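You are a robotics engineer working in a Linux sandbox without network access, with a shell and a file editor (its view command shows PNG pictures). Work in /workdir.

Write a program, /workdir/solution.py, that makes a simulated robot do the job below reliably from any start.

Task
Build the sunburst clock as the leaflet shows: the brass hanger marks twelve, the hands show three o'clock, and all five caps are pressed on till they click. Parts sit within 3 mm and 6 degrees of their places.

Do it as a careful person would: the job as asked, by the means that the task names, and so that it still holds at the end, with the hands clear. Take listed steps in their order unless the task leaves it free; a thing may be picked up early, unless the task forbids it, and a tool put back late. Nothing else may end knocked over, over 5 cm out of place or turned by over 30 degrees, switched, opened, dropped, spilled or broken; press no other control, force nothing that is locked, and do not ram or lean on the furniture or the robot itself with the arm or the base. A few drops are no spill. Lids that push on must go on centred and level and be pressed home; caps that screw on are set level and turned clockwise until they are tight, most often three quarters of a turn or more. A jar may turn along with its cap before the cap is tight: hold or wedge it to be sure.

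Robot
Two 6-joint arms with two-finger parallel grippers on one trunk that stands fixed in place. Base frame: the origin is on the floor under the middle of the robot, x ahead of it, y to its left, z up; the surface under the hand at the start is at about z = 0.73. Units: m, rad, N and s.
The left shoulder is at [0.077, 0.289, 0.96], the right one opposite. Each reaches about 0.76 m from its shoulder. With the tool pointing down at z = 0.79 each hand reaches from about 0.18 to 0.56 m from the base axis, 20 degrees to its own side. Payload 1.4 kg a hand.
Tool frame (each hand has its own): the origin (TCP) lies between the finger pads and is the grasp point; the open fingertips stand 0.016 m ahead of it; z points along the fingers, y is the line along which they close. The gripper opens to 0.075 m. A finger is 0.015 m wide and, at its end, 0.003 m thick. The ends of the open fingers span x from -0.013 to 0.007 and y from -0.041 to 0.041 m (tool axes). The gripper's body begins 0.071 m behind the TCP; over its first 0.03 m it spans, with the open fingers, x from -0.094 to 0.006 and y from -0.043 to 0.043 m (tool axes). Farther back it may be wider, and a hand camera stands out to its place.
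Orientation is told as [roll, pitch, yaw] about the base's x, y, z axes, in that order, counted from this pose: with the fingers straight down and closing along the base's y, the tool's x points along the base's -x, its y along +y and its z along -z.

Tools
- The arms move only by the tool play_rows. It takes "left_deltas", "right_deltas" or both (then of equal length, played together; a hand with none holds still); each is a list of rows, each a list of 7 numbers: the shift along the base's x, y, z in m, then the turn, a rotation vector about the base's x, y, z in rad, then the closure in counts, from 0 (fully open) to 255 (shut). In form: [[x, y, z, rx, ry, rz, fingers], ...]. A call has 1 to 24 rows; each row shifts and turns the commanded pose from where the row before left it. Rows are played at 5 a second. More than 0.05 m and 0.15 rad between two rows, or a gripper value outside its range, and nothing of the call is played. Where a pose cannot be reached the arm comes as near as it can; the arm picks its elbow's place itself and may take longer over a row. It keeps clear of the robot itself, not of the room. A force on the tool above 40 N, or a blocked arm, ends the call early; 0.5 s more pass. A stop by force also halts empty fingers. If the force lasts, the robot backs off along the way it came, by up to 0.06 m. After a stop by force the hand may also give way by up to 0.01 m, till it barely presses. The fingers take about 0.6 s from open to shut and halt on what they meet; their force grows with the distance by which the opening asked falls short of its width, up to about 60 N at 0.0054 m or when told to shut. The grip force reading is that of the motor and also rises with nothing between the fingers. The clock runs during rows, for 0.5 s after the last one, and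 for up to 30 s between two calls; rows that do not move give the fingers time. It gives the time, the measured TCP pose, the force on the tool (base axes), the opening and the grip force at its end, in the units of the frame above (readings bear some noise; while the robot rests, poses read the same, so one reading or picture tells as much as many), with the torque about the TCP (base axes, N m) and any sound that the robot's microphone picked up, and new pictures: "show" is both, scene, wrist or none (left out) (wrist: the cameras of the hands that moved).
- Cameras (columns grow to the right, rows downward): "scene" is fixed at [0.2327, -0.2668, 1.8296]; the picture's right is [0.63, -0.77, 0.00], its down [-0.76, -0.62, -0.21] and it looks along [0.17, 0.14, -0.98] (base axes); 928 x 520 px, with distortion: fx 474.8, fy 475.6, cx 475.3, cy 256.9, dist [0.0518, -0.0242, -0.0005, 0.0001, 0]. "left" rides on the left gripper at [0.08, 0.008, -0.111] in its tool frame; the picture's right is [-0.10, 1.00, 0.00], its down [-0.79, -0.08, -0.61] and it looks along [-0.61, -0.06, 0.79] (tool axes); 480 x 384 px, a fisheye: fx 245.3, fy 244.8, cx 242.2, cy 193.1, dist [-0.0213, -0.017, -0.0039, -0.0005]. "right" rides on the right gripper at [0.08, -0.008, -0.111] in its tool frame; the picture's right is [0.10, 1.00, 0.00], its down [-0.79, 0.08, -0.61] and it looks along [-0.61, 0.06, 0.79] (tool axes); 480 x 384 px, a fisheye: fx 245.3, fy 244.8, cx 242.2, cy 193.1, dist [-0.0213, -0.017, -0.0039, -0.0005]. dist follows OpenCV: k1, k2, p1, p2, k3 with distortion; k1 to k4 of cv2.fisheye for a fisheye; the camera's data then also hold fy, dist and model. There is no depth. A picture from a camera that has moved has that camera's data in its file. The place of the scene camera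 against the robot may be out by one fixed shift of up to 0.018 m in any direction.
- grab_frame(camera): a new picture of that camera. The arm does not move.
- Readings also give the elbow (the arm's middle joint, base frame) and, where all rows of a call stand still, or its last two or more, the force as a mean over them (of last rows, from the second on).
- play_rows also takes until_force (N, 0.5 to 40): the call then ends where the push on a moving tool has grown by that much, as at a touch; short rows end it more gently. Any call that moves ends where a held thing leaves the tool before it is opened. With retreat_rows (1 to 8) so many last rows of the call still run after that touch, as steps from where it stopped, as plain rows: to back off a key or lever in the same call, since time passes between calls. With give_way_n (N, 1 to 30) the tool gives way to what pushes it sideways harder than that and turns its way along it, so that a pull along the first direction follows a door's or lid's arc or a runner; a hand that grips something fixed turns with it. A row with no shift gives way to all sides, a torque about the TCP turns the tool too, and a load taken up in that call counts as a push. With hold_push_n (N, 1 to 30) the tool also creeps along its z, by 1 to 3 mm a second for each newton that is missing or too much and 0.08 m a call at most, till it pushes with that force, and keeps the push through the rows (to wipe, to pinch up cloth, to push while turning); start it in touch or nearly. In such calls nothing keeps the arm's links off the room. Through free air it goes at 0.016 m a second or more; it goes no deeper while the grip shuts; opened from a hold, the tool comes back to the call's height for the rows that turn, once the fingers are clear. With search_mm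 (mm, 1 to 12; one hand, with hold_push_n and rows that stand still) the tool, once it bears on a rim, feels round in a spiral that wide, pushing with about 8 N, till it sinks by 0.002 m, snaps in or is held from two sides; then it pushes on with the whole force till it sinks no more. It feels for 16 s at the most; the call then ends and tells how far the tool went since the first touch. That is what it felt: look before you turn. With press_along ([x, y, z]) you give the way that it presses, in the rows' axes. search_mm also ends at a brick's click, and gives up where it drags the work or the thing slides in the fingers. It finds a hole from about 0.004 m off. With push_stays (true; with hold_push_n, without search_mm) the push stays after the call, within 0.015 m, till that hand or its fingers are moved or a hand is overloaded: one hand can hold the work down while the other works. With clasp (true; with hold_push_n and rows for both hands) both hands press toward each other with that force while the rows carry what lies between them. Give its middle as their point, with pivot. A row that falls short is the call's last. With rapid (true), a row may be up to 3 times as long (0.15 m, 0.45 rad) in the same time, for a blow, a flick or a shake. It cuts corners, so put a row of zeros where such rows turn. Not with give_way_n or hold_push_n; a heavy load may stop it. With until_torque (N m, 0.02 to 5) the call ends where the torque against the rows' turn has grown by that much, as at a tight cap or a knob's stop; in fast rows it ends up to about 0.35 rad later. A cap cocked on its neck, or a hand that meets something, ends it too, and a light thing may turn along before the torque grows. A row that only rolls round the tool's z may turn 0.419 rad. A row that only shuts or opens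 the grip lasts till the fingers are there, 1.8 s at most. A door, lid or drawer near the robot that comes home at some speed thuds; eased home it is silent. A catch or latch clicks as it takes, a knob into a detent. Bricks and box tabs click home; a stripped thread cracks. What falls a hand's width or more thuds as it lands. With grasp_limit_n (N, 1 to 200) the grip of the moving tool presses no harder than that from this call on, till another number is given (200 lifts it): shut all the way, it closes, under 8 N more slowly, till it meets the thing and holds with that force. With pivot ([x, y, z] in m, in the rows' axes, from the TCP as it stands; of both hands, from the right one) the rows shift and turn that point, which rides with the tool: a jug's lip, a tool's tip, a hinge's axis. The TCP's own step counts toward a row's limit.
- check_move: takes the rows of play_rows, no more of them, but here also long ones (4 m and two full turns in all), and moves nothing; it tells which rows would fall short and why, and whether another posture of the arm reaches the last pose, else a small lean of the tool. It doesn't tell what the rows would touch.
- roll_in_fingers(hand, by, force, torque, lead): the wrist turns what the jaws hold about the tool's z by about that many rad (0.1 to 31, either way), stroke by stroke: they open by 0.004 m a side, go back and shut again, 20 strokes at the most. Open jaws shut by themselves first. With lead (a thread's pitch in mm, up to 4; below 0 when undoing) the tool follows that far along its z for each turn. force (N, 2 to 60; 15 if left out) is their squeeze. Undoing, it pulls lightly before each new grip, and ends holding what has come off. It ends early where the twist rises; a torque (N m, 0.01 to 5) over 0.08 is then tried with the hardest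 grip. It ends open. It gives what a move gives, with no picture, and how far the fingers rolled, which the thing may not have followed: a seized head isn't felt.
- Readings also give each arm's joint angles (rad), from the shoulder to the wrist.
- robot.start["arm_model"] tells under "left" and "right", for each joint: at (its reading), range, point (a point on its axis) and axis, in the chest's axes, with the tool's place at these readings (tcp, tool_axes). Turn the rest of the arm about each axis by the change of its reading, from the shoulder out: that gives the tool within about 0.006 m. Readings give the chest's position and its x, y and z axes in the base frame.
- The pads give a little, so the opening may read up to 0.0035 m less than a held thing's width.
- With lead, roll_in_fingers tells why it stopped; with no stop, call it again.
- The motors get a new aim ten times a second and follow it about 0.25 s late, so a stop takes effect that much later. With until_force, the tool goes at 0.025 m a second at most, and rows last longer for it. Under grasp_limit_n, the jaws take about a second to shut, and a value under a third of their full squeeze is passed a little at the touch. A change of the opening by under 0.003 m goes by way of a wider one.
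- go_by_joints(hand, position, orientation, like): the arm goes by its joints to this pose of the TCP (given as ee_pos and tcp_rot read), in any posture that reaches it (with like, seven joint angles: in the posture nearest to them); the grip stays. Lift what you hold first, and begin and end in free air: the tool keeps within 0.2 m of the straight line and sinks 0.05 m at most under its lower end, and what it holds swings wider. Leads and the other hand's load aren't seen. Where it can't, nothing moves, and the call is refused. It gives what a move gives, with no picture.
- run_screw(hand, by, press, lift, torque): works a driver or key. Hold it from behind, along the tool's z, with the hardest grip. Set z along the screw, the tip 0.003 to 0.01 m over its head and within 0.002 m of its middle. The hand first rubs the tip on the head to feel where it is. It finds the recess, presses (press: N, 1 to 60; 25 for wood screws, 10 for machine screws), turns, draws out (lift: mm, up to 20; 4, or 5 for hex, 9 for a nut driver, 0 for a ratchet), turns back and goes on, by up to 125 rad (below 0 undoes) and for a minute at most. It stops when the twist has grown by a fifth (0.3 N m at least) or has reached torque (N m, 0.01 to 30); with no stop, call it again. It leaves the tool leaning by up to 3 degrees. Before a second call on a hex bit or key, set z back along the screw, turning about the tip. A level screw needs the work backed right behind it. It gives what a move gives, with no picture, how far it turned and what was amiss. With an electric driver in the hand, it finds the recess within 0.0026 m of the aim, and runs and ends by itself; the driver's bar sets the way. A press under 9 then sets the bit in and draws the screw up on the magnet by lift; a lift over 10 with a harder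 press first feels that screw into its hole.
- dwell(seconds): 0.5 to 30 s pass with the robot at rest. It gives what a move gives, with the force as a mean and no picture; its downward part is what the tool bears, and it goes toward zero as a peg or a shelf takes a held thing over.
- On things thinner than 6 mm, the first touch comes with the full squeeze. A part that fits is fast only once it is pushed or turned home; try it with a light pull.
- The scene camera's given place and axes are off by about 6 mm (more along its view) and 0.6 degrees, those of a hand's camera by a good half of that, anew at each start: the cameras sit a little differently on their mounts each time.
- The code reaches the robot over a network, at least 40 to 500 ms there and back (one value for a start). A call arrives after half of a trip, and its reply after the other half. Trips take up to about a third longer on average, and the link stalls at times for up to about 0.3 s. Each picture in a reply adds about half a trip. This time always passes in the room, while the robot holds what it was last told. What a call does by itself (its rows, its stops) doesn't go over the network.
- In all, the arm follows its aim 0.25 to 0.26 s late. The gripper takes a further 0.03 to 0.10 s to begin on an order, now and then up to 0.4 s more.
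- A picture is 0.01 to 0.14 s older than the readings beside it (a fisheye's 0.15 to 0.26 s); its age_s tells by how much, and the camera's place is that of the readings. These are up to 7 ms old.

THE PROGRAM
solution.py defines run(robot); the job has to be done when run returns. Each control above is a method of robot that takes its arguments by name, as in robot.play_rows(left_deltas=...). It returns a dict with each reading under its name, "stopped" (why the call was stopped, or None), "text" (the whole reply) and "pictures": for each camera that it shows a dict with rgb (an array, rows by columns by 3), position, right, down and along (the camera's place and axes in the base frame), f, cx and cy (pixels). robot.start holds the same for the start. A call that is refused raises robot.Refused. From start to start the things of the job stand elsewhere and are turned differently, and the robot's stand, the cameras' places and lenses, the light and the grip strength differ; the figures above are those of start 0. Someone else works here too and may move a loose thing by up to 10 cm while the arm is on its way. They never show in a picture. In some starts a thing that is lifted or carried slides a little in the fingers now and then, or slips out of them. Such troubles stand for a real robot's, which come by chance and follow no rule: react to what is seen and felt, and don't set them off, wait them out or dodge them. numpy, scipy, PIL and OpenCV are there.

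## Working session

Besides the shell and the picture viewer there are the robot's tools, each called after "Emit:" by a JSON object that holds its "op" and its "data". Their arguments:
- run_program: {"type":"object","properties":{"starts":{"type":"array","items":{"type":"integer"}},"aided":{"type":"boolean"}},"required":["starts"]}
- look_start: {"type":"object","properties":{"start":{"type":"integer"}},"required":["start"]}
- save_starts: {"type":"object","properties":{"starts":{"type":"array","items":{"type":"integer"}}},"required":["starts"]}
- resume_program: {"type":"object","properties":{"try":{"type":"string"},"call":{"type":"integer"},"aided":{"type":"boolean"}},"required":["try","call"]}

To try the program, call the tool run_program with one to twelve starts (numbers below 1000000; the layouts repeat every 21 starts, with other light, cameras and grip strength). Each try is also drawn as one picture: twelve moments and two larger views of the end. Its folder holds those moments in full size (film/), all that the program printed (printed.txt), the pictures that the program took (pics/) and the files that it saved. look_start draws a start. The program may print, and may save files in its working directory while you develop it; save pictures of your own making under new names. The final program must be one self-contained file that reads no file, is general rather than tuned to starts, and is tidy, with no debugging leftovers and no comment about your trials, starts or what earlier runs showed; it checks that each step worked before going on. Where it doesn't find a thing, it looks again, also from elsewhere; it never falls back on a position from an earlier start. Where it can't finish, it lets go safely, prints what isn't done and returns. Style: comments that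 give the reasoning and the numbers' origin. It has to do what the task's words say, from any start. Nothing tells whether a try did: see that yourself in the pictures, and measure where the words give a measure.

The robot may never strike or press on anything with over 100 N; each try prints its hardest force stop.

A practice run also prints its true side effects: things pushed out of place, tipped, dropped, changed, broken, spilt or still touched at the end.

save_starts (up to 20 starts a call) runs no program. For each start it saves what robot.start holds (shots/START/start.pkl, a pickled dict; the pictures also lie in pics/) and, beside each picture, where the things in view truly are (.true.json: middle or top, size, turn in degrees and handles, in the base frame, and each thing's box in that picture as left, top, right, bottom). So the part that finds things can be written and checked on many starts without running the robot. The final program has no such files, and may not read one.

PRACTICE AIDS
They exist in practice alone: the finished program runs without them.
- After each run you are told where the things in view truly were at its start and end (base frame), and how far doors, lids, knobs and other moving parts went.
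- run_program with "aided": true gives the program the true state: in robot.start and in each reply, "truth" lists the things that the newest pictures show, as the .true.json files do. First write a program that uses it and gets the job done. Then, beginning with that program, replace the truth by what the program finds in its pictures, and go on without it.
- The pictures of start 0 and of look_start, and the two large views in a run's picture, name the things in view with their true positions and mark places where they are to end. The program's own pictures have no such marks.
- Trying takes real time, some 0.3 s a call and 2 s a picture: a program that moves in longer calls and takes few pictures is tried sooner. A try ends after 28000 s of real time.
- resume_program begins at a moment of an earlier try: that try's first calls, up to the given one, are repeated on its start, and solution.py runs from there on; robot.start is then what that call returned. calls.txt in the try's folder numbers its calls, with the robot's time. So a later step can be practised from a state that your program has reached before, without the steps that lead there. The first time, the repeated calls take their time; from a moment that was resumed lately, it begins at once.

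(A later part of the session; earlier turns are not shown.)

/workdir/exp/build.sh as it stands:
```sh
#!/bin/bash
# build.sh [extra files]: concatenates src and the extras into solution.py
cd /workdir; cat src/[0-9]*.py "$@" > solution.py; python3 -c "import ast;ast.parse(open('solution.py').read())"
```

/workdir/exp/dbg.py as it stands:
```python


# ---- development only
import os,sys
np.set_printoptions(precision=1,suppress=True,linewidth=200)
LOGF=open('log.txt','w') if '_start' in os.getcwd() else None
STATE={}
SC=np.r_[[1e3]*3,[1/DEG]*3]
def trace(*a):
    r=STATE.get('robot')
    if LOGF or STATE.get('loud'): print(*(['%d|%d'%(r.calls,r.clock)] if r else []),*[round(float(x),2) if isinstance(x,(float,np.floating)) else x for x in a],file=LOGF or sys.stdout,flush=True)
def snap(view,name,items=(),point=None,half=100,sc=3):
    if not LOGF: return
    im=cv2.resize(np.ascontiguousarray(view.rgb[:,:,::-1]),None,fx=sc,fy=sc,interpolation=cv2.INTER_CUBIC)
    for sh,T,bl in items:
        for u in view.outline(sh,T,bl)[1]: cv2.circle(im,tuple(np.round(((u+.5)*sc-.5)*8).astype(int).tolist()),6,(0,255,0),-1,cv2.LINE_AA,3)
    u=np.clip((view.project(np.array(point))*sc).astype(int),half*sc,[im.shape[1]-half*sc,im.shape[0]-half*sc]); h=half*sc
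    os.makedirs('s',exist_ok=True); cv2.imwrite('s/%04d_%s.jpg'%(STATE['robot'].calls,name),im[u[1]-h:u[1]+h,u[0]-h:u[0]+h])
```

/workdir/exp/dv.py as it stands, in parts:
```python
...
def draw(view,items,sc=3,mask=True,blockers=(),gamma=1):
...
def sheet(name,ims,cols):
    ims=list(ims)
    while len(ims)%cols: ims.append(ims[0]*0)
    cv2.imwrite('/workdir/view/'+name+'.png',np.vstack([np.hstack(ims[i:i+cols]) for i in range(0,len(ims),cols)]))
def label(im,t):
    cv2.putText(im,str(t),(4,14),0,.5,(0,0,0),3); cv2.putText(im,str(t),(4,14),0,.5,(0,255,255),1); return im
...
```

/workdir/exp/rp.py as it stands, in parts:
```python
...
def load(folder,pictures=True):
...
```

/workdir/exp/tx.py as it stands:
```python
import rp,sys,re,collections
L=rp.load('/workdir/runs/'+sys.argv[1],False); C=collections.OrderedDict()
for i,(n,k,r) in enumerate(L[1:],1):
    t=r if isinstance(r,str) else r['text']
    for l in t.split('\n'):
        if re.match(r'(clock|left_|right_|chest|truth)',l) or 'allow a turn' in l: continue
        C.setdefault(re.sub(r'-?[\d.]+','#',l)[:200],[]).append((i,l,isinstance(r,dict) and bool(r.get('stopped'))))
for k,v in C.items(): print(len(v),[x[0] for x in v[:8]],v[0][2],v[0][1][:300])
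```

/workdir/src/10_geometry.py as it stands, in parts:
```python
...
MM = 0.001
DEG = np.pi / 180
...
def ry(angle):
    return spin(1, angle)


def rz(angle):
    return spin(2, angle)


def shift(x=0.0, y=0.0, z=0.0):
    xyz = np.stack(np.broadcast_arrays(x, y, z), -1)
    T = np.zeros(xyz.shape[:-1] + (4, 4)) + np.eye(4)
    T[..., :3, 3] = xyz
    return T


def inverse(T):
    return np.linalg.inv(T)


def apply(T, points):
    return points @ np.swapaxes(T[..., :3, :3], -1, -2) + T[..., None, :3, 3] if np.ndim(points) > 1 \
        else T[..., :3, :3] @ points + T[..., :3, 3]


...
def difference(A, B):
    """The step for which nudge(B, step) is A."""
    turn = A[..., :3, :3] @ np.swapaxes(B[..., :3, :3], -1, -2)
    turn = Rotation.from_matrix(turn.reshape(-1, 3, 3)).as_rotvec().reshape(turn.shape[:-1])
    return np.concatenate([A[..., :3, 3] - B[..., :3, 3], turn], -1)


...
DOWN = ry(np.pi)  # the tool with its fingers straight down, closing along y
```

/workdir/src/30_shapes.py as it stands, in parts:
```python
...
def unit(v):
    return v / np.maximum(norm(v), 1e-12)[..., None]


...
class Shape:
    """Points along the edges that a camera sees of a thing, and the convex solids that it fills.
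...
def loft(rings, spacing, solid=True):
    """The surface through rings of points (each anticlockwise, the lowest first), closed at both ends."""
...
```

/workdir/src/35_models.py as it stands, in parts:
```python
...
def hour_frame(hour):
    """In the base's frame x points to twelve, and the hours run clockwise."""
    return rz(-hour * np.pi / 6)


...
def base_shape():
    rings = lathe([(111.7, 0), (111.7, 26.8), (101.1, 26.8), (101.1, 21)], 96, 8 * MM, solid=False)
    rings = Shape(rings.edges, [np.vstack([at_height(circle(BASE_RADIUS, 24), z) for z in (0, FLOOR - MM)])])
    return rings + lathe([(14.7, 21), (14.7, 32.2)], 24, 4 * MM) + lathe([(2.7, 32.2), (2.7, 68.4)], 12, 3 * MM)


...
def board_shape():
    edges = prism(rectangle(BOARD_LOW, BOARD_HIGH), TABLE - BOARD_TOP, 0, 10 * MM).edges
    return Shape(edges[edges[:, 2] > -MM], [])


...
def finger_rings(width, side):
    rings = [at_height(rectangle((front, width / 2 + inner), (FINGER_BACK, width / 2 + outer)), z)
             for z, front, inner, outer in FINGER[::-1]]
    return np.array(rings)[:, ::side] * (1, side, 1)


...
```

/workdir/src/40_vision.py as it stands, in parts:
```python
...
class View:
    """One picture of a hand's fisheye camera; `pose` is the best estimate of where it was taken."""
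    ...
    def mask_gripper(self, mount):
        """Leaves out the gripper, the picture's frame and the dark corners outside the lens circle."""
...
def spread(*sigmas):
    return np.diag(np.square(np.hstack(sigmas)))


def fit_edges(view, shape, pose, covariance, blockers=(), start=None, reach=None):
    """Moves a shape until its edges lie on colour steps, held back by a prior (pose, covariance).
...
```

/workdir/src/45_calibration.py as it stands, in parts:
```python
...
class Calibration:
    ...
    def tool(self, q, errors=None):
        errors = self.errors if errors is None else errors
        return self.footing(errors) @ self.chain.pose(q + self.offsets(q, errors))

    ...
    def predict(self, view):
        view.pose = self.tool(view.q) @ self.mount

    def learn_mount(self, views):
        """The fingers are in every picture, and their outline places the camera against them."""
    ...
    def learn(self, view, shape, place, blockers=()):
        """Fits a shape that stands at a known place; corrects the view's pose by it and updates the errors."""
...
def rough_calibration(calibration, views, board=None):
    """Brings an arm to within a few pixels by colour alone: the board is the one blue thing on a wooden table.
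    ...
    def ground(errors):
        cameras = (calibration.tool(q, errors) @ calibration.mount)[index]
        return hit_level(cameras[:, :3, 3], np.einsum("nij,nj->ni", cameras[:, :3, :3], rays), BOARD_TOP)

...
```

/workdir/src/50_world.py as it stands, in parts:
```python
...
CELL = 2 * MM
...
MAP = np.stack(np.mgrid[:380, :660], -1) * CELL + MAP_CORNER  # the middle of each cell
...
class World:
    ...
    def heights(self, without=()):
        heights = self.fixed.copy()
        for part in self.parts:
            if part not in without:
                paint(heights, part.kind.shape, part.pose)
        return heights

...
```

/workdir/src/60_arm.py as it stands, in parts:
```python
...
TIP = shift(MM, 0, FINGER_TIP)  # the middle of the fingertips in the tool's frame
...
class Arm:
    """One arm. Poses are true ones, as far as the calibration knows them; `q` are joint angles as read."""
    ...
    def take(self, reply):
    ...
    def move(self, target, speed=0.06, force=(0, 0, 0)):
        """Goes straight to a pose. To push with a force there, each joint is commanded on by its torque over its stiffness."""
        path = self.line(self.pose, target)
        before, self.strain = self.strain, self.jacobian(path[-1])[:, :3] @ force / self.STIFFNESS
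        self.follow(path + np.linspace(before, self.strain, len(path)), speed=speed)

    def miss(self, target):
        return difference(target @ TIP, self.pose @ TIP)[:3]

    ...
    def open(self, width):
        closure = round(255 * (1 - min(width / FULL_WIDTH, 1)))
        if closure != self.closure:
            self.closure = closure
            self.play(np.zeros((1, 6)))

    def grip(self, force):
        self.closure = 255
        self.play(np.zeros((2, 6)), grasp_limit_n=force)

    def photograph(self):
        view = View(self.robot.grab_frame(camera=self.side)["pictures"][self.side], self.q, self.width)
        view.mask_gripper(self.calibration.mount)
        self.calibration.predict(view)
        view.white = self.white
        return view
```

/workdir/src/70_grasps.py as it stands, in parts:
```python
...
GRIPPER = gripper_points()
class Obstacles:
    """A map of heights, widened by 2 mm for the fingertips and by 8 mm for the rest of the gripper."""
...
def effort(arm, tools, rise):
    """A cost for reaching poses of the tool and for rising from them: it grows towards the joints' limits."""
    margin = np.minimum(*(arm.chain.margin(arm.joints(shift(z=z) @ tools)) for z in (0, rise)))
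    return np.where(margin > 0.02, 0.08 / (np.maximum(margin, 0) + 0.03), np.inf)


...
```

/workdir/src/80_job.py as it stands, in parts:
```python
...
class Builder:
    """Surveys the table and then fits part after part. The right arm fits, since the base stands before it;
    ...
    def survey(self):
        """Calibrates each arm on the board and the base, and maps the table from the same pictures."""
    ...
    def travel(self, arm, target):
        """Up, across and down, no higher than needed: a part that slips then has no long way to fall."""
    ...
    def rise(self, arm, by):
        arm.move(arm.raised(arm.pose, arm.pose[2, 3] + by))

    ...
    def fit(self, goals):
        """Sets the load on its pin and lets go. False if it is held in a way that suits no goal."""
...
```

```bash
cd /workdir/exp; python3 - <<'E'
import pickle,collections
C=collections.Counter()
for s in range(40):
    st=pickle.load(open(f'/workdir/shots/{s}/start.pkl','rb')); p=st['pictures']['right']; C[(p['f'],p['fy'],p['cx'],p['cy'],tuple(p['dist']))]+=1
print(C)
E
cat > m3.py <<'E'
from dv import *
for f in sys.argv[1:]:
    L=rp.load('/workdir/runs/'+f); st=L[0][2]
    class Rb: start=st
    for k in (.98,.99,1,1.01,1.02,1.03):
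        R=Arm(Rb,'right'); V=[]
        for i,(n,kw,r) in enumerate(L[:31]):
            if isinstance(r,str): continue
            if n=='grab_frame':
                if 'right' in r['pictures']: v=View(r['pictures']['right'],R.q,R.width); v.focal=v.focal*k; V.append(v)
            elif 'right_ee_pos' in r: R.take(r)
        cal=R.calibration; m0=cal.mount; cal.learn_mount(V[:7])
        for v in V: v.mask_gripper(cal.mount)
        board=rough_calibration(cal,V); LM0=board_shape()+base_shape()
        for p in range(3):
            cal.covariance=cal.basis@cal.basis.T; F=[cal.learn(v,LM0,board,[(LM0,board)]) for v in V]
        res=[]
        for v in V:
            P=v.pose; cal.predict(v); res.append(difference(P,v.pose)*SC)
        print(f,k,'mount',difference(cal.mount,m0)[:3]*1e3,'support %.3f'%(sum(x.support*x.count for x in F if x)/sum(x.count for x in F if x)),sum(x is None for x in F),'res',np.std(res,0))
E
OMP_NUM_THREADS=1 python3 m3.py 015_start3 015_start24 015_start45
```

```text
Counter({(245.3, 244.8, 242.2, 193.1, (np.float64(-0.0213), np.float64(-0.017), np.float64(-0.0039), np.float64(-0.0005))): 40})
015_start3 0.98 mount [-4.85 -0.92  6.34] support 0.656 1 res [1.3  1.07 1.19 0.18 0.24 0.23]
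015_start3 0.99 mount [-4.04 -0.99  5.02] support 0.708 1 res [0.77 0.81 0.82 0.13 0.17 0.16]
015_start3 1 mount [-3.22 -1.04  3.71] support 0.717 1 res [0.39 0.46 0.58 0.11 0.13 0.09]
015_start3 1.01 mount [-2.42 -1.08  2.4 ] support 0.683 1 res [0.57 0.54 0.71 0.16 0.13 0.1 ]
015_start3 1.02 mount [-1.61 -1.15  1.09] support 0.645 1 res [0.96 0.75 1.04 0.22 0.16 0.17]
015_start3 1.03 mount [-0.8  -1.19 -0.22] support 0.606 1 res [1.19 1.19 1.36 0.24 0.21 0.24]
015_start24 0.98 mount [-3.56 -2.22  6.26] support 0.648 1 res [1.45 1.11 1.14 0.17 0.25 0.21]
015_start24 0.99 mount [-2.74 -2.27  4.94] support 0.701 1 res [0.75 0.78 0.73 0.09 0.15 0.14]
015_start24 1 mount [-1.91 -2.29  3.61] support 0.708 1 res [0.46 0.43 0.53 0.07 0.09 0.07]
015_start24 1.01 mount [-1.1  -2.33  2.3 ] support 0.678 1 res [0.65 0.57 0.74 0.14 0.09 0.11]
015_start24 1.02 mount [-0.26 -2.38  0.99] support 0.642 1 res [1.02 0.91 1.22 0.21 0.12 0.19]
015_start24 1.03 mount [ 0.57 -2.42 -0.34] support 0.606 1 res [1.2  1.18 1.42 0.27 0.18 0.27]
015_start45 0.98 mount [-0.79  0.13  3.43] support 0.697 1 res [1.36 0.99 1.18 0.18 0.26 0.25]
015_start45 0.99 mount [0.05 0.08 2.07] support 0.749 1 res [0.78 0.71 0.82 0.11 0.18 0.18]
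015_start45 1 mount [0.88 0.03 0.73] support 0.755 1 res [0.38 0.44 0.53 0.09 0.11 0.09]
015_start45 1.01 mount [ 1.73 -0.01 -0.6 ] support 0.722 1 res [0.6  0.6  0.64 0.14 0.09 0.11]
015_start45 1.02 mount [ 2.57 -0.06 -1.95] support 0.687 1 res [0.99 0.88 1.07 0.2  0.12 0.16]
015_start45 1.03 mount [ 3.39 -0.11 -3.28] support 0.648 1 res [1.13 1.16 1.44 0.24 0.18 0.25]
```

```bash
cd /workdir; cat > exp/x6.py <<'E'


def run(robot):
    import pickle
    b = Builder(robot); b.survey(); arm = b.fitter; w = b.world; rng = np.random.default_rng(int(os.getcwd().split('start')[-1])); out = []
    arm.grip(20); arm.open(.03)
    for n in range(16):
        for _ in range(200):
            p = apply(w.clock @ hour_frame(rng.integers(12)), np.array([.08 * rng.integers(2), 0, .06 + .02 * rng.random()]))
            T = shift(*p) @ rz(.25) @ ry(-rng.uniform(-5, 25) * DEG) @ rz(rng.uniform(-105, 105) * DEG) @ DOWN @ inverse(TIP)
            if np.isfinite(effort(arm, T, .02)) and Obstacles(w.heights()).room(T, .03) > .008: break
        b.travel(arm, shift(z=.01) @ T); arm.move(T); arm.photograph()
    arm.grip(20); heights = w.heights(); ob = Obstacles(heights)
    room = cv2.distanceTransform((~((heights > w.ground) | ~w.in_play | (w.base_distance < 0.13) | (abs(w.board_depth) < CELL))).astype(np.uint8), cv2.DIST_L2, 3) * CELL
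    spots = np.c_[MAP[room > .02], w.ground[room > .02]]; todo = []
    while len(todo) < 18:
        p = spots[rng.integers(len(spots))]; o = p[:2] - arm.chain.root[:2]
        T = rz(np.arctan2(o[1], o[0])) @ ry(-rng.uniform(-10, 30) * DEG) @ rz(rng.uniform(-105, 105) * DEG) @ DOWN
        tips = apply(T, GRIPPER[GRIPPER[:, 2] == GRIPPER[:, 2].max(), :3]); T = shift(*(p - tips[tips[:, 2].argmin()])) @ T
        if np.isfinite(effort(arm, shift(z=-.006) @ T, .03)) and ob.room(shift(z=.002) @ T, 0.) > 0 and p[1] < .1: todo.append((p, T))
    for p, T in sorted(todo, key=lambda x: x[0][1]):
        try:
            b.travel(arm, shift(z=.012) @ T); arm.move(shift(z=-.007) @ T, .02); z1 = arm.miss(T); q1 = arm.q; c = robot.calls
            arm.photograph(); arm.move(arm.pose, force=(0, 0, -6)); z2 = arm.miss(T); q2 = arm.q; arm.move(arm.pose); z3 = arm.miss(T)
            out.append((c, p, q1, q2, arm.q)); trace('touch', p * 1e3, z1 * 1e3, z2 * 1e3, z3 * 1e3); print('%.1f' % (z1[2] * 1e3), end=' '); b.rise(arm, .02)
        except Trouble as e: print(e)
    pickle.dump(out, open('touch.pkl', 'wb'))
E
exp/build.sh exp/dbg.py exp/x6.py exp/rec.py
```

```text
(no output)
```

Emit:
{"op": "run_program", "data": {"starts": [3,24,45,7], "aided": true}}

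```text
start 3: the program ran to its end; ended at 486 s after 212 calls; force stops 0; side effects: none; picture: runs/016_start3/film.png
truly, at the start (base frame, m): padauk clock wedge middle [0.289, -0.23, 0.742], turned 25.0 degrees; maple clock wedge middle [0.277, -0.373, 0.737], turned 87.0 degrees; walnut clock wedge middle [0.305, -0.015, 0.743], turned -21.0 degrees; padauk clock wedge middle [0.501, -0.416, 0.746], turned -87.0 degrees; maple clock wedge middle [0.544, 0.092, 0.746], turned -63.0 degrees; walnut clock wedge middle [0.394, -0.65, 0.737], turned -153.0 degrees; padauk clock wedge middle [0.286, 0.096, 0.737], turned 96.0 degrees; maple clock wedge middle [0.483, -0.536, 0.746], turned 180.0 degrees; walnut clock wedge middle [0.451, 0.089, 0.746], turned -73.0 degrees; padauk clock wedge middle [0.381, -0.397, 0.746], turned -116.0 degrees; maple clock wedge middle [0.433, 0.227, 0.741], turned -180.0 degrees; walnut clock wedge middle [0.53, -0.615, 0.737], turned -16.0 degrees; clock rosette middle [0.655, -0.302, 0.735], turned -68.0 degrees; short hour hand middle [0.565, -0.418, 0.75], turned -90.0 degrees; long minute hand middle [0.597, -0.518, 0.75], turned -90.0 degrees; brass clock cap middle [0.407, -0.039, 0.745], turned 124.0 degrees
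truly, at the end (base frame, m): padauk clock wedge middle [0.289, -0.23, 0.742], turned 25.0 degrees; maple clock wedge middle [0.277, -0.373, 0.737], turned 87.0 degrees; walnut clock wedge middle [0.305, -0.015, 0.743], turned -21.0 degrees; padauk clock wedge middle [0.501, -0.416, 0.746], turned -87.0 degrees; maple clock wedge middle [0.544, 0.092, 0.746], turned -63.0 degrees; walnut clock wedge middle [0.394, -0.65, 0.737], turned -153.0 degrees; padauk clock wedge middle [0.286, 0.096, 0.737], turned 96.0 degrees; maple clock wedge middle [0.483, -0.536, 0.746], turned 180.0 degrees; walnut clock wedge middle [0.451, 0.089, 0.746], turned -73.0 degrees; padauk clock wedge middle [0.381, -0.397, 0.746], turned -116.0 degrees; maple clock wedge middle [0.434, 0.227, 0.741], turned -179.0 degrees; walnut clock wedge middle [0.53, -0.615, 0.737], turned -16.0 degrees; clock rosette middle [0.655, -0.302, 0.735], turned -68.0 degrees; short hour hand middle [0.565, -0.418, 0.75], turned -90.0 degrees; long minute hand middle [0.597, -0.518, 0.75], turned -90.0 degrees; brass clock cap middle [0.407, -0.039, 0.745], turned 124.0 degrees
-0.7 1.6 1.2 2.6 3.1 2.9 1.8 3.1 2.3 the right arm stopped: out of reach
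2.1 3.2 2.7 2.4 2.8 the right arm stopped: out of reach
2.3 1.7 cpu 16

start 24: the program ran to its end; ended at 421 s after 213 calls; force stops 1, the hardest at 40 N; side effects: none; picture: runs/016_start24/film.png
truly, at the start (base frame, m): padauk clock wedge middle [0.289, -0.23, 0.742], turned 25.0 degrees; maple clock wedge middle [0.277, -0.373, 0.737], turned 87.0 degrees; walnut clock wedge middle [0.305, -0.015, 0.743], turned -21.0 degrees; padauk clock wedge middle [0.501, -0.416, 0.746], turned -87.0 degrees; maple clock wedge middle [0.544, 0.092, 0.746], turned -63.0 degrees; walnut clock wedge middle [0.394, -0.65, 0.737], turned -153.0 degrees; padauk clock wedge middle [0.286, 0.096, 0.737], turned 96.0 degrees; maple clock wedge middle [0.483, -0.536, 0.746], turned 180.0 degrees; walnut clock wedge middle [0.451, 0.089, 0.746], turned -73.0 degrees; padauk clock wedge middle [0.381, -0.397, 0.746], turned -116.0 degrees; maple clock wedge middle [0.433, 0.227, 0.741], turned -180.0 degrees; walnut clock wedge middle [0.53, -0.615, 0.737], turned -16.0 degrees; clock rosette middle [0.655, -0.302, 0.735], turned -68.0 degrees; short hour hand middle [0.565, -0.418, 0.75], turned -90.0 degrees; long minute hand middle [0.597, -0.518, 0.75], turned -90.0 degrees; brass clock cap middle [0.407, -0.039, 0.745], turned 124.0 degrees
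truly, at the end (base frame, m): padauk clock wedge middle [0.289, -0.23, 0.742], turned 25.0 degrees; maple clock wedge middle [0.277, -0.373, 0.737], turned 87.0 degrees; walnut clock wedge middle [0.305, -0.015, 0.743], turned -21.0 degrees; padauk clock wedge middle [0.501, -0.416, 0.746], turned -87.0 degrees; maple clock wedge middle [0.544, 0.092, 0.746], turned -63.0 degrees; walnut clock wedge middle [0.394, -0.65, 0.737], turned -153.0 degrees; padauk clock wedge middle [0.286, 0.096, 0.737], turned 96.0 degrees; maple clock wedge middle [0.483, -0.536, 0.746], turned 180.0 degrees; walnut clock wedge middle [0.451, 0.089, 0.746], turned -73.0 degrees; padauk clock wedge middle [0.381, -0.397, 0.746], turned -116.0 degrees; maple clock wedge middle [0.434, 0.227, 0.741], turned -179.0 degrees; walnut clock wedge middle [0.53, -0.615, 0.737], turned -16.0 degrees; clock rosette middle [0.655, -0.302, 0.735], turned -68.0 degrees; short hour hand middle [0.565, -0.418, 0.75], turned -90.0 degrees; long minute hand middle [0.597, -0.518, 0.75], turned -90.0 degrees; brass clock cap middle [0.407, -0.039, 0.745], turned 124.0 degrees
2.0 2.2 the right arm stopped: stopped in row 7 (right hand): the force on the tool passed its limit at 40 N (the readings are from after the stop); the commanded pose is now the measured one
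3.5 3.4 3.3 3.9 3.5 3.7 3.8 3.8 3.5 3.6 3.7 2.4 3.6 2.9 2.7 cpu 15

start 45: the program ran to its end; ended at 461 s after 215 calls; force stops 0; side effects: none; picture: runs/016_start45/film.png
truly, at the start (base frame, m): padauk clock wedge middle [0.289, -0.23, 0.742], turned 25.0 degrees; maple clock wedge middle [0.277, -0.373, 0.737], turned 87.0 degrees; walnut clock wedge middle [0.305, -0.015, 0.743], turned -21.0 degrees; padauk clock wedge middle [0.501, -0.416, 0.746], turned -87.0 degrees; maple clock wedge middle [0.544, 0.092, 0.746], turned -63.0 degrees; walnut clock wedge middle [0.394, -0.65, 0.737], turned -153.0 degrees; padauk clock wedge middle [0.286, 0.096, 0.737], turned 96.0 degrees; maple clock wedge middle [0.483, -0.536, 0.746], turned 180.0 degrees; walnut clock wedge middle [0.451, 0.089, 0.746], turned -73.0 degrees; padauk clock wedge middle [0.381, -0.397, 0.746], turned -116.0 degrees; maple clock wedge middle [0.433, 0.227, 0.741], turned -180.0 degrees; walnut clock wedge middle [0.53, -0.615, 0.737], turned -16.0 degrees; clock rosette middle [0.655, -0.302, 0.735], turned -68.0 degrees; short hour hand middle [0.565, -0.418, 0.75], turned -90.0 degrees; long minute hand middle [0.597, -0.518, 0.75], turned -90.0 degrees; brass clock cap middle [0.407, -0.039, 0.745], turned 124.0 degrees
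truly, at the end (base frame, m): padauk clock wedge middle [0.289, -0.23, 0.742], turned 25.0 degrees; maple clock wedge middle [0.277, -0.373, 0.737], turned 87.0 degrees; walnut clock wedge middle [0.305, -0.015, 0.743], turned -21.0 degrees; padauk clock wedge middle [0.501, -0.416, 0.746], turned -87.0 degrees; maple clock wedge middle [0.544, 0.092, 0.746], turned -63.0 degrees; walnut clock wedge middle [0.394, -0.65, 0.737], turned -153.0 degrees; padauk clock wedge middle [0.286, 0.096, 0.737], turned 96.0 degrees; maple clock wedge middle [0.483, -0.536, 0.746], turned 180.0 degrees; walnut clock wedge middle [0.451, 0.088, 0.746], turned -73.0 degrees; padauk clock wedge middle [0.381, -0.397, 0.746], turned -116.0 degrees; maple clock wedge middle [0.434, 0.227, 0.741], turned -179.0 degrees; walnut clock wedge middle [0.53, -0.615, 0.737], turned -16.0 degrees; clock rosette middle [0.655, -0.302, 0.735], turned -68.0 degrees; short hour hand middle [0.565, -0.418, 0.75], turned -90.0 degrees; long minute hand middle [0.597, -0.518, 0.75], turned -90.0 degrees; brass clock cap middle [0.407, -0.039, 0.745], turned 124.0 degrees
-1.9 -1.3 -1.4 -0.4 0.2 -0.7 -0.6 -0.1 -0.5 0.2 -0.0 -0.0 -0.3 0.4 -0.1 -0.8 -0.1 -0.3 cpu 15

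start 7: the program ran to its end; ended at 439 s after 214 calls; force stops 0; side effects: none; picture: runs/016_start7/film.png
truly, at the start (base frame, m): padauk clock wedge middle [0.48, 0.277, 0.737], turned -105.0 degrees; maple clock wedge middle [0.377, -0.536, 0.746], turned 0.0 degrees; walnut clock wedge middle [0.329, -0.02, 0.747], turned -151.0 degrees; padauk clock wedge middle [0.483, -0.452, 0.746], turned 0.0 degrees; maple clock wedge middle [0.661, 0.089, 0.74], turned -123.0 degrees; walnut clock wedge middle [0.307, -0.454, 0.743], turned -176.0 degrees; padauk clock wedge middle [0.377, 0.072, 0.746], turned 180.0 degrees; maple clock wedge middle [0.393, -0.636, 0.737], turned 100.0 degrees; walnut clock wedge middle [0.439, 0.152, 0.746], turned -23.0 degrees; padauk clock wedge middle [0.51, -0.625, 0.74], turned 36.0 degrees; maple clock wedge middle [0.49, 0.016, 0.746], turned 23.0 degrees; walnut clock wedge middle [0.442, -0.362, 0.746], turned -102.0 degrees; clock rosette middle [0.632, -0.397, 0.742], turned -45.0 degrees; short hour hand middle [0.565, -0.418, 0.75], turned -90.0 degrees; long minute hand middle [0.597, -0.518, 0.75], turned -90.0 degrees; brass clock cap middle [0.574, 0.236, 0.736], turned 85.0 degrees
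truly, at the end (base frame, m): padauk clock wedge middle [0.48, 0.277, 0.737], turned -105.0 degrees; maple clock wedge middle [0.377, -0.536, 0.746], turned 0.0 degrees; walnut clock wedge middle [0.329, -0.02, 0.747], turned -151.0 degrees; padauk clock wedge middle [0.483, -0.452, 0.746], turned 0.0 degrees; maple clock wedge middle [0.661, 0.089, 0.74], turned -123.0 degrees; walnut clock wedge middle [0.307, -0.454, 0.743], turned -176.0 degrees; padauk clock wedge middle [0.377, 0.072, 0.746], turned 180.0 degrees; maple clock wedge middle [0.393, -0.636, 0.737], turned 100.0 degrees; walnut clock wedge middle [0.439, 0.152, 0.746], turned -23.0 degrees; padauk clock wedge middle [0.51, -0.625, 0.74], turned 36.0 degrees; maple clock wedge middle [0.49, 0.016, 0.746], turned 23.0 degrees; walnut clock wedge middle [0.442, -0.362, 0.746], turned -102.0 degrees; clock rosette middle [0.632, -0.397, 0.742], turned -45.0 degrees; short hour hand middle [0.565, -0.418, 0.75], turned -90.0 degrees; long minute hand middle [0.597, -0.518, 0.75], turned -90.0 degrees; brass clock cap middle [0.574, 0.236, 0.736], turned 85.0 degrees
-3.5 -3.2 -3.5 -2.7 -2.5 -4.0 -3.3 -3.6 -2.5 -4.2 -3.2 -2.8 -4.3 -4.5 -4.4 the right arm stopped: out of reach
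-4.1 -5.1 cpu 15
```

```bash
cd /workdir/exp; cat > m4.py <<'E'
from dv import *
def prep(f):
    L=rp.load('/workdir/runs/'+f); st=L[0][2]
    class Rb: start=st
    R=Arm(Rb,'right'); V=[]
    for i,(n,kw,r) in enumerate(L):
        if isinstance(r,str): continue
        if n=='grab_frame':
            if 'right' in r['pictures']: v=View(r['pictures']['right'],R.q,R.width); v.i=i; v.truth=r.get('truth'); V.append(v)
        elif 'right_ee_pos' in r: R.take(r)
    cal=R.calibration; m0=cal.mount; cal.learn_mount(V[:7]); cal.m0=m0
    for v in V: v.mask_gripper(cal.mount)
    board=rough_calibration(cal,V[:13]); LM0=board_shape()+base_shape()
    for p in range(2):
        cal.covariance=cal.basis@cal.basis.T; F=[cal.learn(v,LM0,board,[(LM0,board)]) for v in V[:13]]
    return L,R,V,board,LM0
if __name__=='__main__':
  for f in sys.argv[1:]:
    L,R,V,board,LM0=prep(f); cal=R.calibration
    print(f,'mount',difference(cal.mount,cal.m0)*SC,'board',board[:3,3]*1e3,'errors',cal.errors[:3]*1e3,cal.errors[3:]/DEG)
    data=[]
    for v in V[:29]:
        cal.predict(v); fit=fit_edges(v,LM0,board,spread([2.5*MM]*3,[.4*DEG]*3),[(LM0,board)])
        cam=board@inverse(fit.pose)@v.pose; T=cam@inverse(cal.mount); data.append((v.q,cam,fit.support,fit.count,fit.covariance,fit.pose))
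        if v.i>40 and f.endswith(('24','7')): print('  ',v.i,'%.2f'%fit.support,fit.count,difference(T@TIP,cal.tool(v.q)@TIP)*SC,v.q/DEG)
    pickle.dump((data,cal,board),open(f'/workdir/runs/{f}/cal.pkl','wb'))
E
OMP_NUM_THREADS=1 python3 m4.py 016_start3 016_start24 016_start45 016_start7; python3 tx.py 016_start3 | cut -c1-250;  python3 tx.py 016_start7 | cut -c1-250; grep touch ../runs/016_start24/log.txt | head -8
```

```text
016_start3 mount [-3.23 -1.03  3.72 -0.39 -0.05  0.12] board [ 463.45 -187.71  739.  ] errors [12.21  7.24 -0.74] [-0.13  0.28  0.76  2.28  0.98 -1.73  0.13  1.43  0.49 -1.86  0.3  -0.68]
016_start24 mount [-1.91 -2.27  3.6  -0.03  0.26  0.12] board [ 463.9  -188.46  739.  ] errors [12.97  6.02 -1.36] [ 0.1   0.39  0.61  2.54  1.38 -1.16 -0.13  1.36  0.44 -1.39  0.37 -0.77]
   52 0.70 369 [-0.27 -0.9  -0.16 -0.04 -0.04  0.04] [15.32 33.92 81.69 49.65 -1.03  0.49]
   56 0.63 313 [-0.87 -1.12  0.26  0.09  0.08  0.1 ] [ -4.36  13.73 116.51  27.18  -7.99  70.36]
   59 0.66 426 [-0.04 -1.42 -0.14 -0.05 -0.12  0.13] [24.69 26.24 92.17 42.92  1.28 29.96]
   62 0.64 334 [-0.18 -1.01 -0.16 -0.1  -0.11  0.01] [28.15 34.62 83.18 41.13  3.04 -7.11]
   66 0.66 373 [-1.03 -0.99 -0.36 -0.09  0.32 -0.04] [ 9.18 34.55 81.73 54.94 -1.84 63.74]
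   69 0.69 378 [-0.64  0.01 -0.04 -0.09 -0.06 -0.21] [ 0.29 28.16 91.15 42.44 -5.12 14.32]
   72 0.65 378 [-0.98 -1.1   0.25  0.02  0.18 -0.02] [  8.    23.24 100.81  36.46  -3.15  82.55]
   76 0.66 384 [-0.14 -0.44  0.29 -0.02 -0.06  0.06] [ 17.61  25.43  96.9   32.68  -0.14 -16.57]
   79 0.72 373 [-0.71  0.06 -0.22 -0.16  0.21  0.02] [ 19.79  37.08  74.64  61.01  -0.68 -41.27]
   82 0.66 352 [-1.44 -0.04 -0.71 -0.22  0.22 -0.04] [ 20.77  40.98  71.62  65.59  -1.21 -59.73]
   85 0.63 350 [-1.09 -0.17 -0.45 -0.14  0.25  0.07] [ 20.77  40.02  72.8   63.74  -1.2  -56.28]
   88 0.69 285 [-0.36 -0.84  0.31 -0.17  0.11 -0.04] [ 32.88  30.63  91.91  34.     5.43 -47.87]
   92 0.64 366 [-1.24 -1.34 -0.71  0.07  0.31 -0.08] [ 9.02 39.19 74.2  66.31 -0.98 80.51]
   95 0.65 416 [ 0.03 -1.74 -0.34 -0.21  0.05 -0.07] [21.15 31.89 84.97 45.23  0.34 59.79]
   98 0.68 385 [-1.57  0.32 -2.57  0.03  0.27 -0.02] [ 11.59  56.22  42.55  75.91  -1.33 -35.78]
   101 0.68 360 [-1.29 -0.16 -0.45 -0.05  0.19  0.01] [ 21.3   34.31  79.86  58.54  -0.53 -65.52]
016_start45 mount [ 0.88  0.01  0.72 -0.23  0.1   0.09] board [ 464.32 -189.14  739.  ] errors [13.26  6.34 -2.02] [-0.13  0.2   0.68  2.53  1.2  -1.42  0.11  1.38  0.47 -1.7   0.35 -0.73]
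016_start7 mount [ 1.31 -1.13 -2.05  0.16  0.   -0.2 ] board [ 464.81 -187.14  739.  ] errors [-12.76   9.87   3.6 ] [-0.16  0.45  0.63 -3.77  1.8  -0.03 -0.01  1.34  0.31 -1.72  0.07 -0.56]
   52 0.68 331 [ 0.23 -1.89 -0.69 -0.38 -0.07 -0.06] [11.95 46.7  61.25 57.36 -2.82 55.57]
   56 0.68 359 [-0.73  0.29 -1.14 -0.1   0.34  0.04] [ 19.19  51.31  52.51  84.71  -2.48 -62.43]
   60 0.71 283 [-1.99 -1.36 -1.13 -0.28  0.09 -0.07] [ 4.09 64.03 29.58 85.97 -2.51 36.64]
   63 0.68 378 [-0.08 -0.33 -0.71 -0.09  0.05 -0.02] [ 15.41  41.98  69.89  61.52  -1.8  -10.34]
   66 0.69 351 [-0.87 -0.05 -1.43 -0.1   0.26 -0.02] [ 26.13  16.22 112.68  41.57   0.75 -91.11]
   70 0.65 379 [-0.24 -2.46 -1.16 -0.21  0.26 -0.07] [ 7.37 32.37 90.98 47.48 -3.71 89.26]
   74 0.65 366 [-0.58  0.16 -1.03 -0.13  0.39 -0.06] [ 20.38  35.1   82.94  56.51  -1.13 -81.56]
   78 0.66 412 [ 0.45 -1.95 -1.26 -0.4  -0.06 -0.1 ] [19.3  43.46 67.53 62.78 -1.11 58.07]
   81 0.65 377 [ 0.33 -1.57 -0.7  -0.26  0.09 -0.11] [ 8.34 34.35 85.95 48.01 -3.42 57.14]
   84 0.64 360 [ 0.18 -1.48 -0.98 -0.22  0.11 -0.09] [ 7.52 31.12 94.27 38.85 -4.19 66.28]
   88 0.67 366 [-0.45  0.39 -0.87 -0.09  0.26  0.08] [ 20.03  35.34  80.42  57.22  -1.11 -67.23]
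   91 0.64 392 [ 0.3  -0.96 -1.35 -0.11 -0.04 -0.  ] [24.45 51.87 52.13 81.94 -2.48  1.55]
   94 0.66 368 [-0.   -1.08 -0.7  -0.1   0.17 -0.01] [26.16 42.44 67.11 68.14 -0.86 -8.52]
   98 0.66 380 [-0.32 -1.96 -1.08 -0.25  0.23 -0.08] [ 8.35 41.84 71.19 66.37 -2.41 67.56]
   102 0.62 371 [ 0.96  0.28 -0.44 -0.08  0.05  0.08] [  6.86  20.73 107.06  31.94  -4.84 -25.64]
   105 0.65 401 [ 0.29 -0.76 -0.99 -0.29  0.1  -0.07] [  2.62  19.26 107.94  41.98  -5.01  62.36]
53 [5, 7, 9, 11, 13, 15, 17, 19] False taken
2 [163, 197] False right hand out of reach, approached as far as the arm can: row 7 (row 7: the arm would meet the robot's body; short by 0.001 m and 0.07 rad)
54 [5, 7, 9, 11, 13, 15, 17, 19] False taken
1 [201] False right hand out of reach, approached as far as the arm can: row 11 (row 11: the arm would meet the robot's body; short by 0.001 m and 0.07 rad)
108|212 touch [ 332. -678.  730.] [2.3 0.5 2. ] [2.5 0.2 3.1] [2.8 0.3 0.6]
114|221 touch [ 286. -652.  730.] [ 2.1 -2.8  2.2] [ 2.5 -3.   2.8] [ 2.4 -2.8  0.2]
125|247 touch [ 390. -520.  739.] [ 1.9 -1.9  3.5] [ 2.8 -2.2  4.6] [ 1.7 -1.4  2.8]
131|257 touch [ 372. -516.  739.] [1.3 0.3 3.4] [ 2.2 -0.2  4.5] [0.  1.5 2.2]
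137|269 touch [ 276. -514.  730.] [ 2.3 -3.9  3.3] [ 3.9 -3.1  3.8] [ 0.8 -1.4  1.2]
144|284 touch [ 436. -372.  739.] [5.3 0.  3.9] [5.7 0.1 4.7] [5.  0.3 2.8]
151|298 touch [ 458. -368.  739.] [ 1.5 -0.5  3.5] [2.3 0.  4.6] [ 3.4 -1.   2.5]
157|309 touch [ 532. -362.  739.] [3.  0.  3.7] [3.8 1.2 5.1] [2.2 0.6 2.4]
```

```bash
cd /workdir/exp; cat > m5.py <<'E'
from m4 import *
ims=[]
for f in sys.argv[1:]:
    L,R,V,board,LM0=prep(f); cal=R.calibration; v=V[4]; v.pose=cal.mount; v.free[:]=True
    edges=np.vstack([loft(finger_rings(v.width,s),1.5*MM).edges for s in (1,-1)]); edges[:,12]=0
    im=draw(v,[(Shape(edges,[]),np.eye(4))],3,False,gamma=.55); ims.append(label(im[480:1152,60:1400],f))
sheet('m',ims,1)
E
OMP_NUM_THREADS=1 python3 m5.py 016_start24 016_start7
```

```text
(no output)
```

View /workdir/view/m.png

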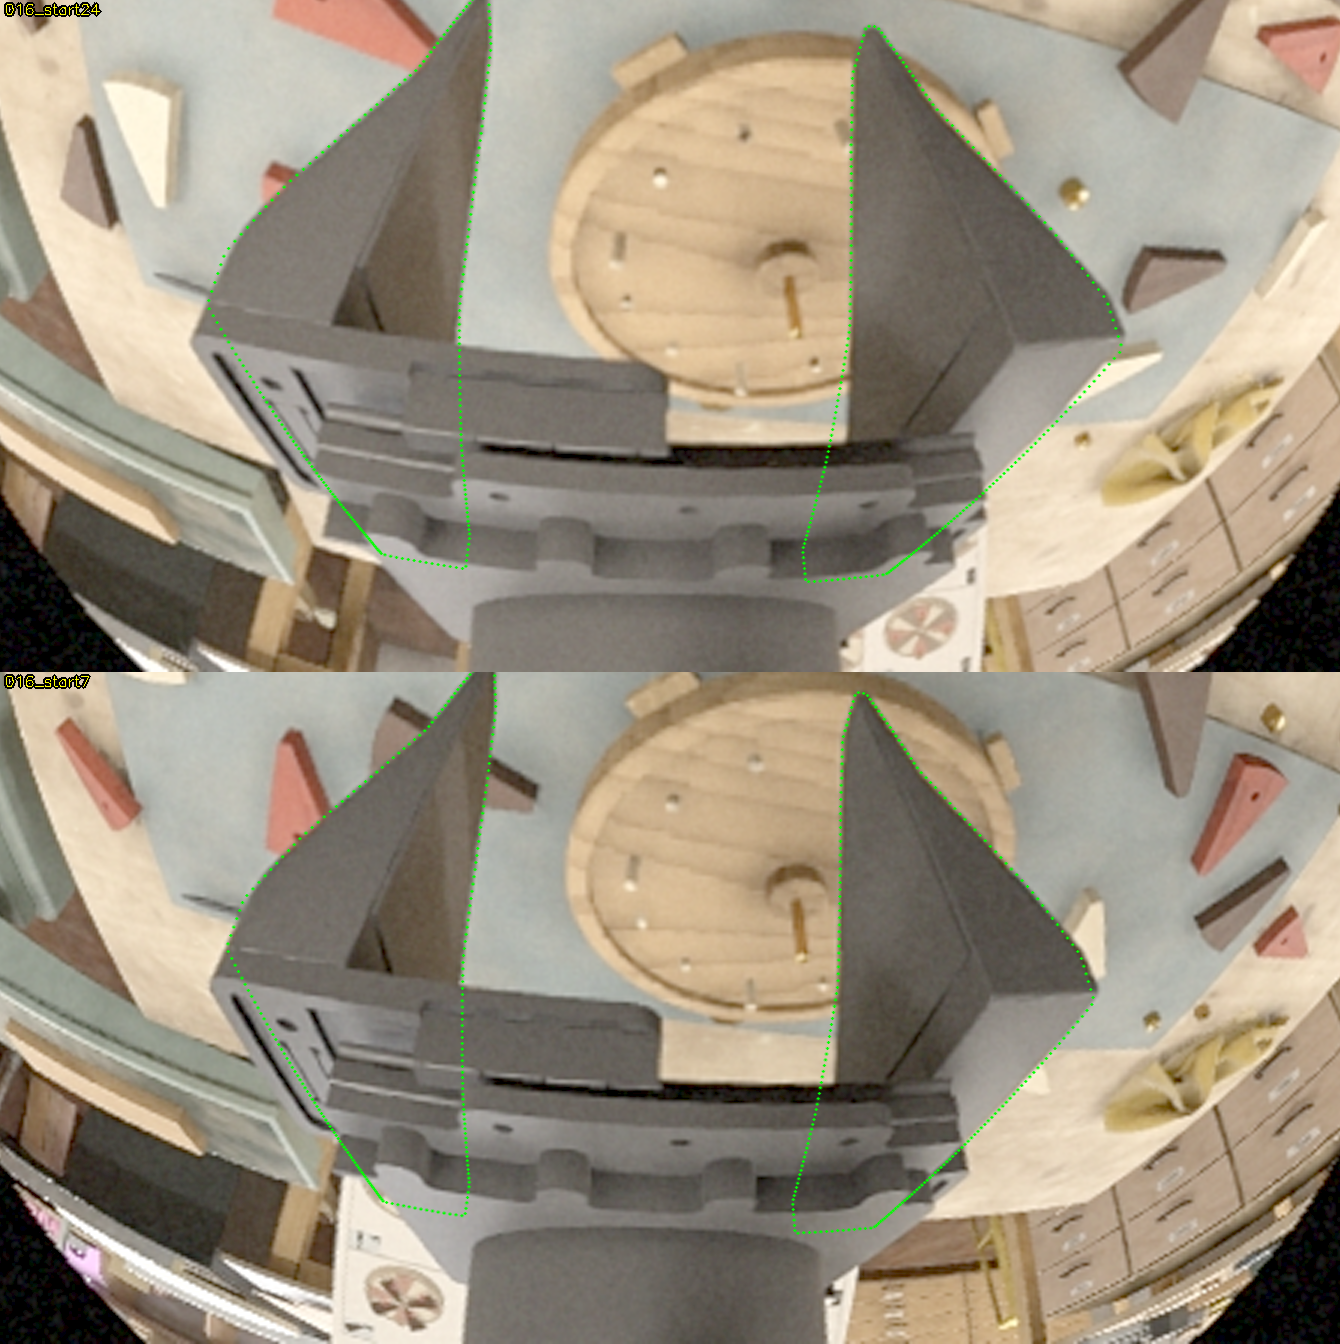

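```bash
cd /workdir/exp; cat > m6.py <<'E'
from dv import *
tp,ry_=View.to_pixels,View.rays
View.k=1
View.to_pixels=lambda s,l: tp(s,l*(View.k,View.k,1))
View.rays=lambda s,p: unit(ry_(s,p)*(1,1,View.k))
for f in sys.argv[1:]:
    L=rp.load('/workdir/runs/'+f); st=L[0][2]
    class Rb: start=st
    for k in (.97,.985,1,1.015,1.03):
        R=Arm(Rb,'right'); V=[]; View.k=k
        for i,(n,kw,r) in enumerate(L[:104]):
            if isinstance(r,str): continue
            if n=='grab_frame':
                if 'right' in r['pictures']: v=View(r['pictures']['right'],R.q,R.width); V.append(v)
            elif 'right_ee_pos' in r: R.take(r)
        cal=R.calibration; m0=cal.mount; cal.learn_mount(V[:7])
        for v in V: v.mask_gripper(cal.mount)
        board=rough_calibration(cal,V[:13]); LM0=board_shape()+base_shape()
        for p in range(2):
            cal.covariance=cal.basis@cal.basis.T; F=[cal.learn(v,LM0,board,[(LM0,board)]) for v in V[:13 if p==0 else 22]]
        res=[]
        for v in V[:22]:
            P=v.pose; cal.predict(v); res.append(difference(P,v.pose)*SC)
        print(f,k,'mount',difference(cal.mount,m0)[:3]*1e3,'support %.3f'%(sum(x.support*x.count for x in F if x)/sum(x.count for x in F if x)),sum(x is None for x in F),'res',np.std(res,0))
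E
OMP_NUM_THREADS=1 python3 m6.py 016_start24 016_start7 016_start45
```

```text
016_start24 0.97 mount [-4.07 -2.13  7.47] support 0.632 1 res [1.48 1.31 0.89 0.21 0.2  0.22]
016_start24 0.985 mount [-2.98 -2.2   5.54] support 0.675 1 res [0.75 0.98 0.61 0.12 0.13 0.12]
016_start24 1 mount [-1.91 -2.27  3.6 ] support 0.687 1 res [0.39 0.67 0.51 0.07 0.11 0.08]
016_start24 1.015 mount [-0.81 -2.37  1.69] support 0.673 1 res [0.36 0.57 0.79 0.15 0.13 0.16]
016_start24 1.03 mount [ 0.26 -2.45 -0.22] support 0.634 1 res [0.65 0.75 1.18 0.22 0.17 0.27]
016_start7 0.97 mount [-0.99 -0.95  1.94] support 0.640 1 res [1.29 1.51 0.8  0.19 0.19 0.22]
016_start7 0.985 mount [ 0.17 -1.05 -0.06] support 0.681 1 res [0.75 1.08 0.56 0.1  0.13 0.11]
016_start7 1 mount [ 1.31 -1.13 -2.05] support 0.696 1 res [0.39 0.63 0.52 0.14 0.12 0.06]
016_start7 1.015 mount [ 2.43 -1.22 -4.02] support 0.678 1 res [0.56 0.48 0.88 0.25 0.16 0.15]
016_start7 1.03 mount [ 3.59 -1.33 -5.96] support 0.642 1 res [0.95 0.7  1.32 0.34 0.21 0.24]
016_start45 0.97 mount [-1.33  0.2   4.66] support 0.681 1 res [1.11 1.2  0.98 0.17 0.2  0.23]
016_start45 0.985 mount [-0.23  0.1   2.67] support 0.718 1 res [0.66 0.92 0.63 0.08 0.16 0.14]
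016_start45 1 mount [0.88 0.01 0.72] support 0.729 1 res [0.38 0.53 0.45 0.1  0.15 0.09]
016_start45 1.015 mount [ 1.99 -0.07 -1.21] support 0.709 1 res [0.48 0.46 0.75 0.2  0.17 0.16]
016_start45 1.03 mount [ 3.12 -0.16 -3.16] support 0.676 1 res [0.82 0.82 1.21 0.27 0.2  0.28]
```

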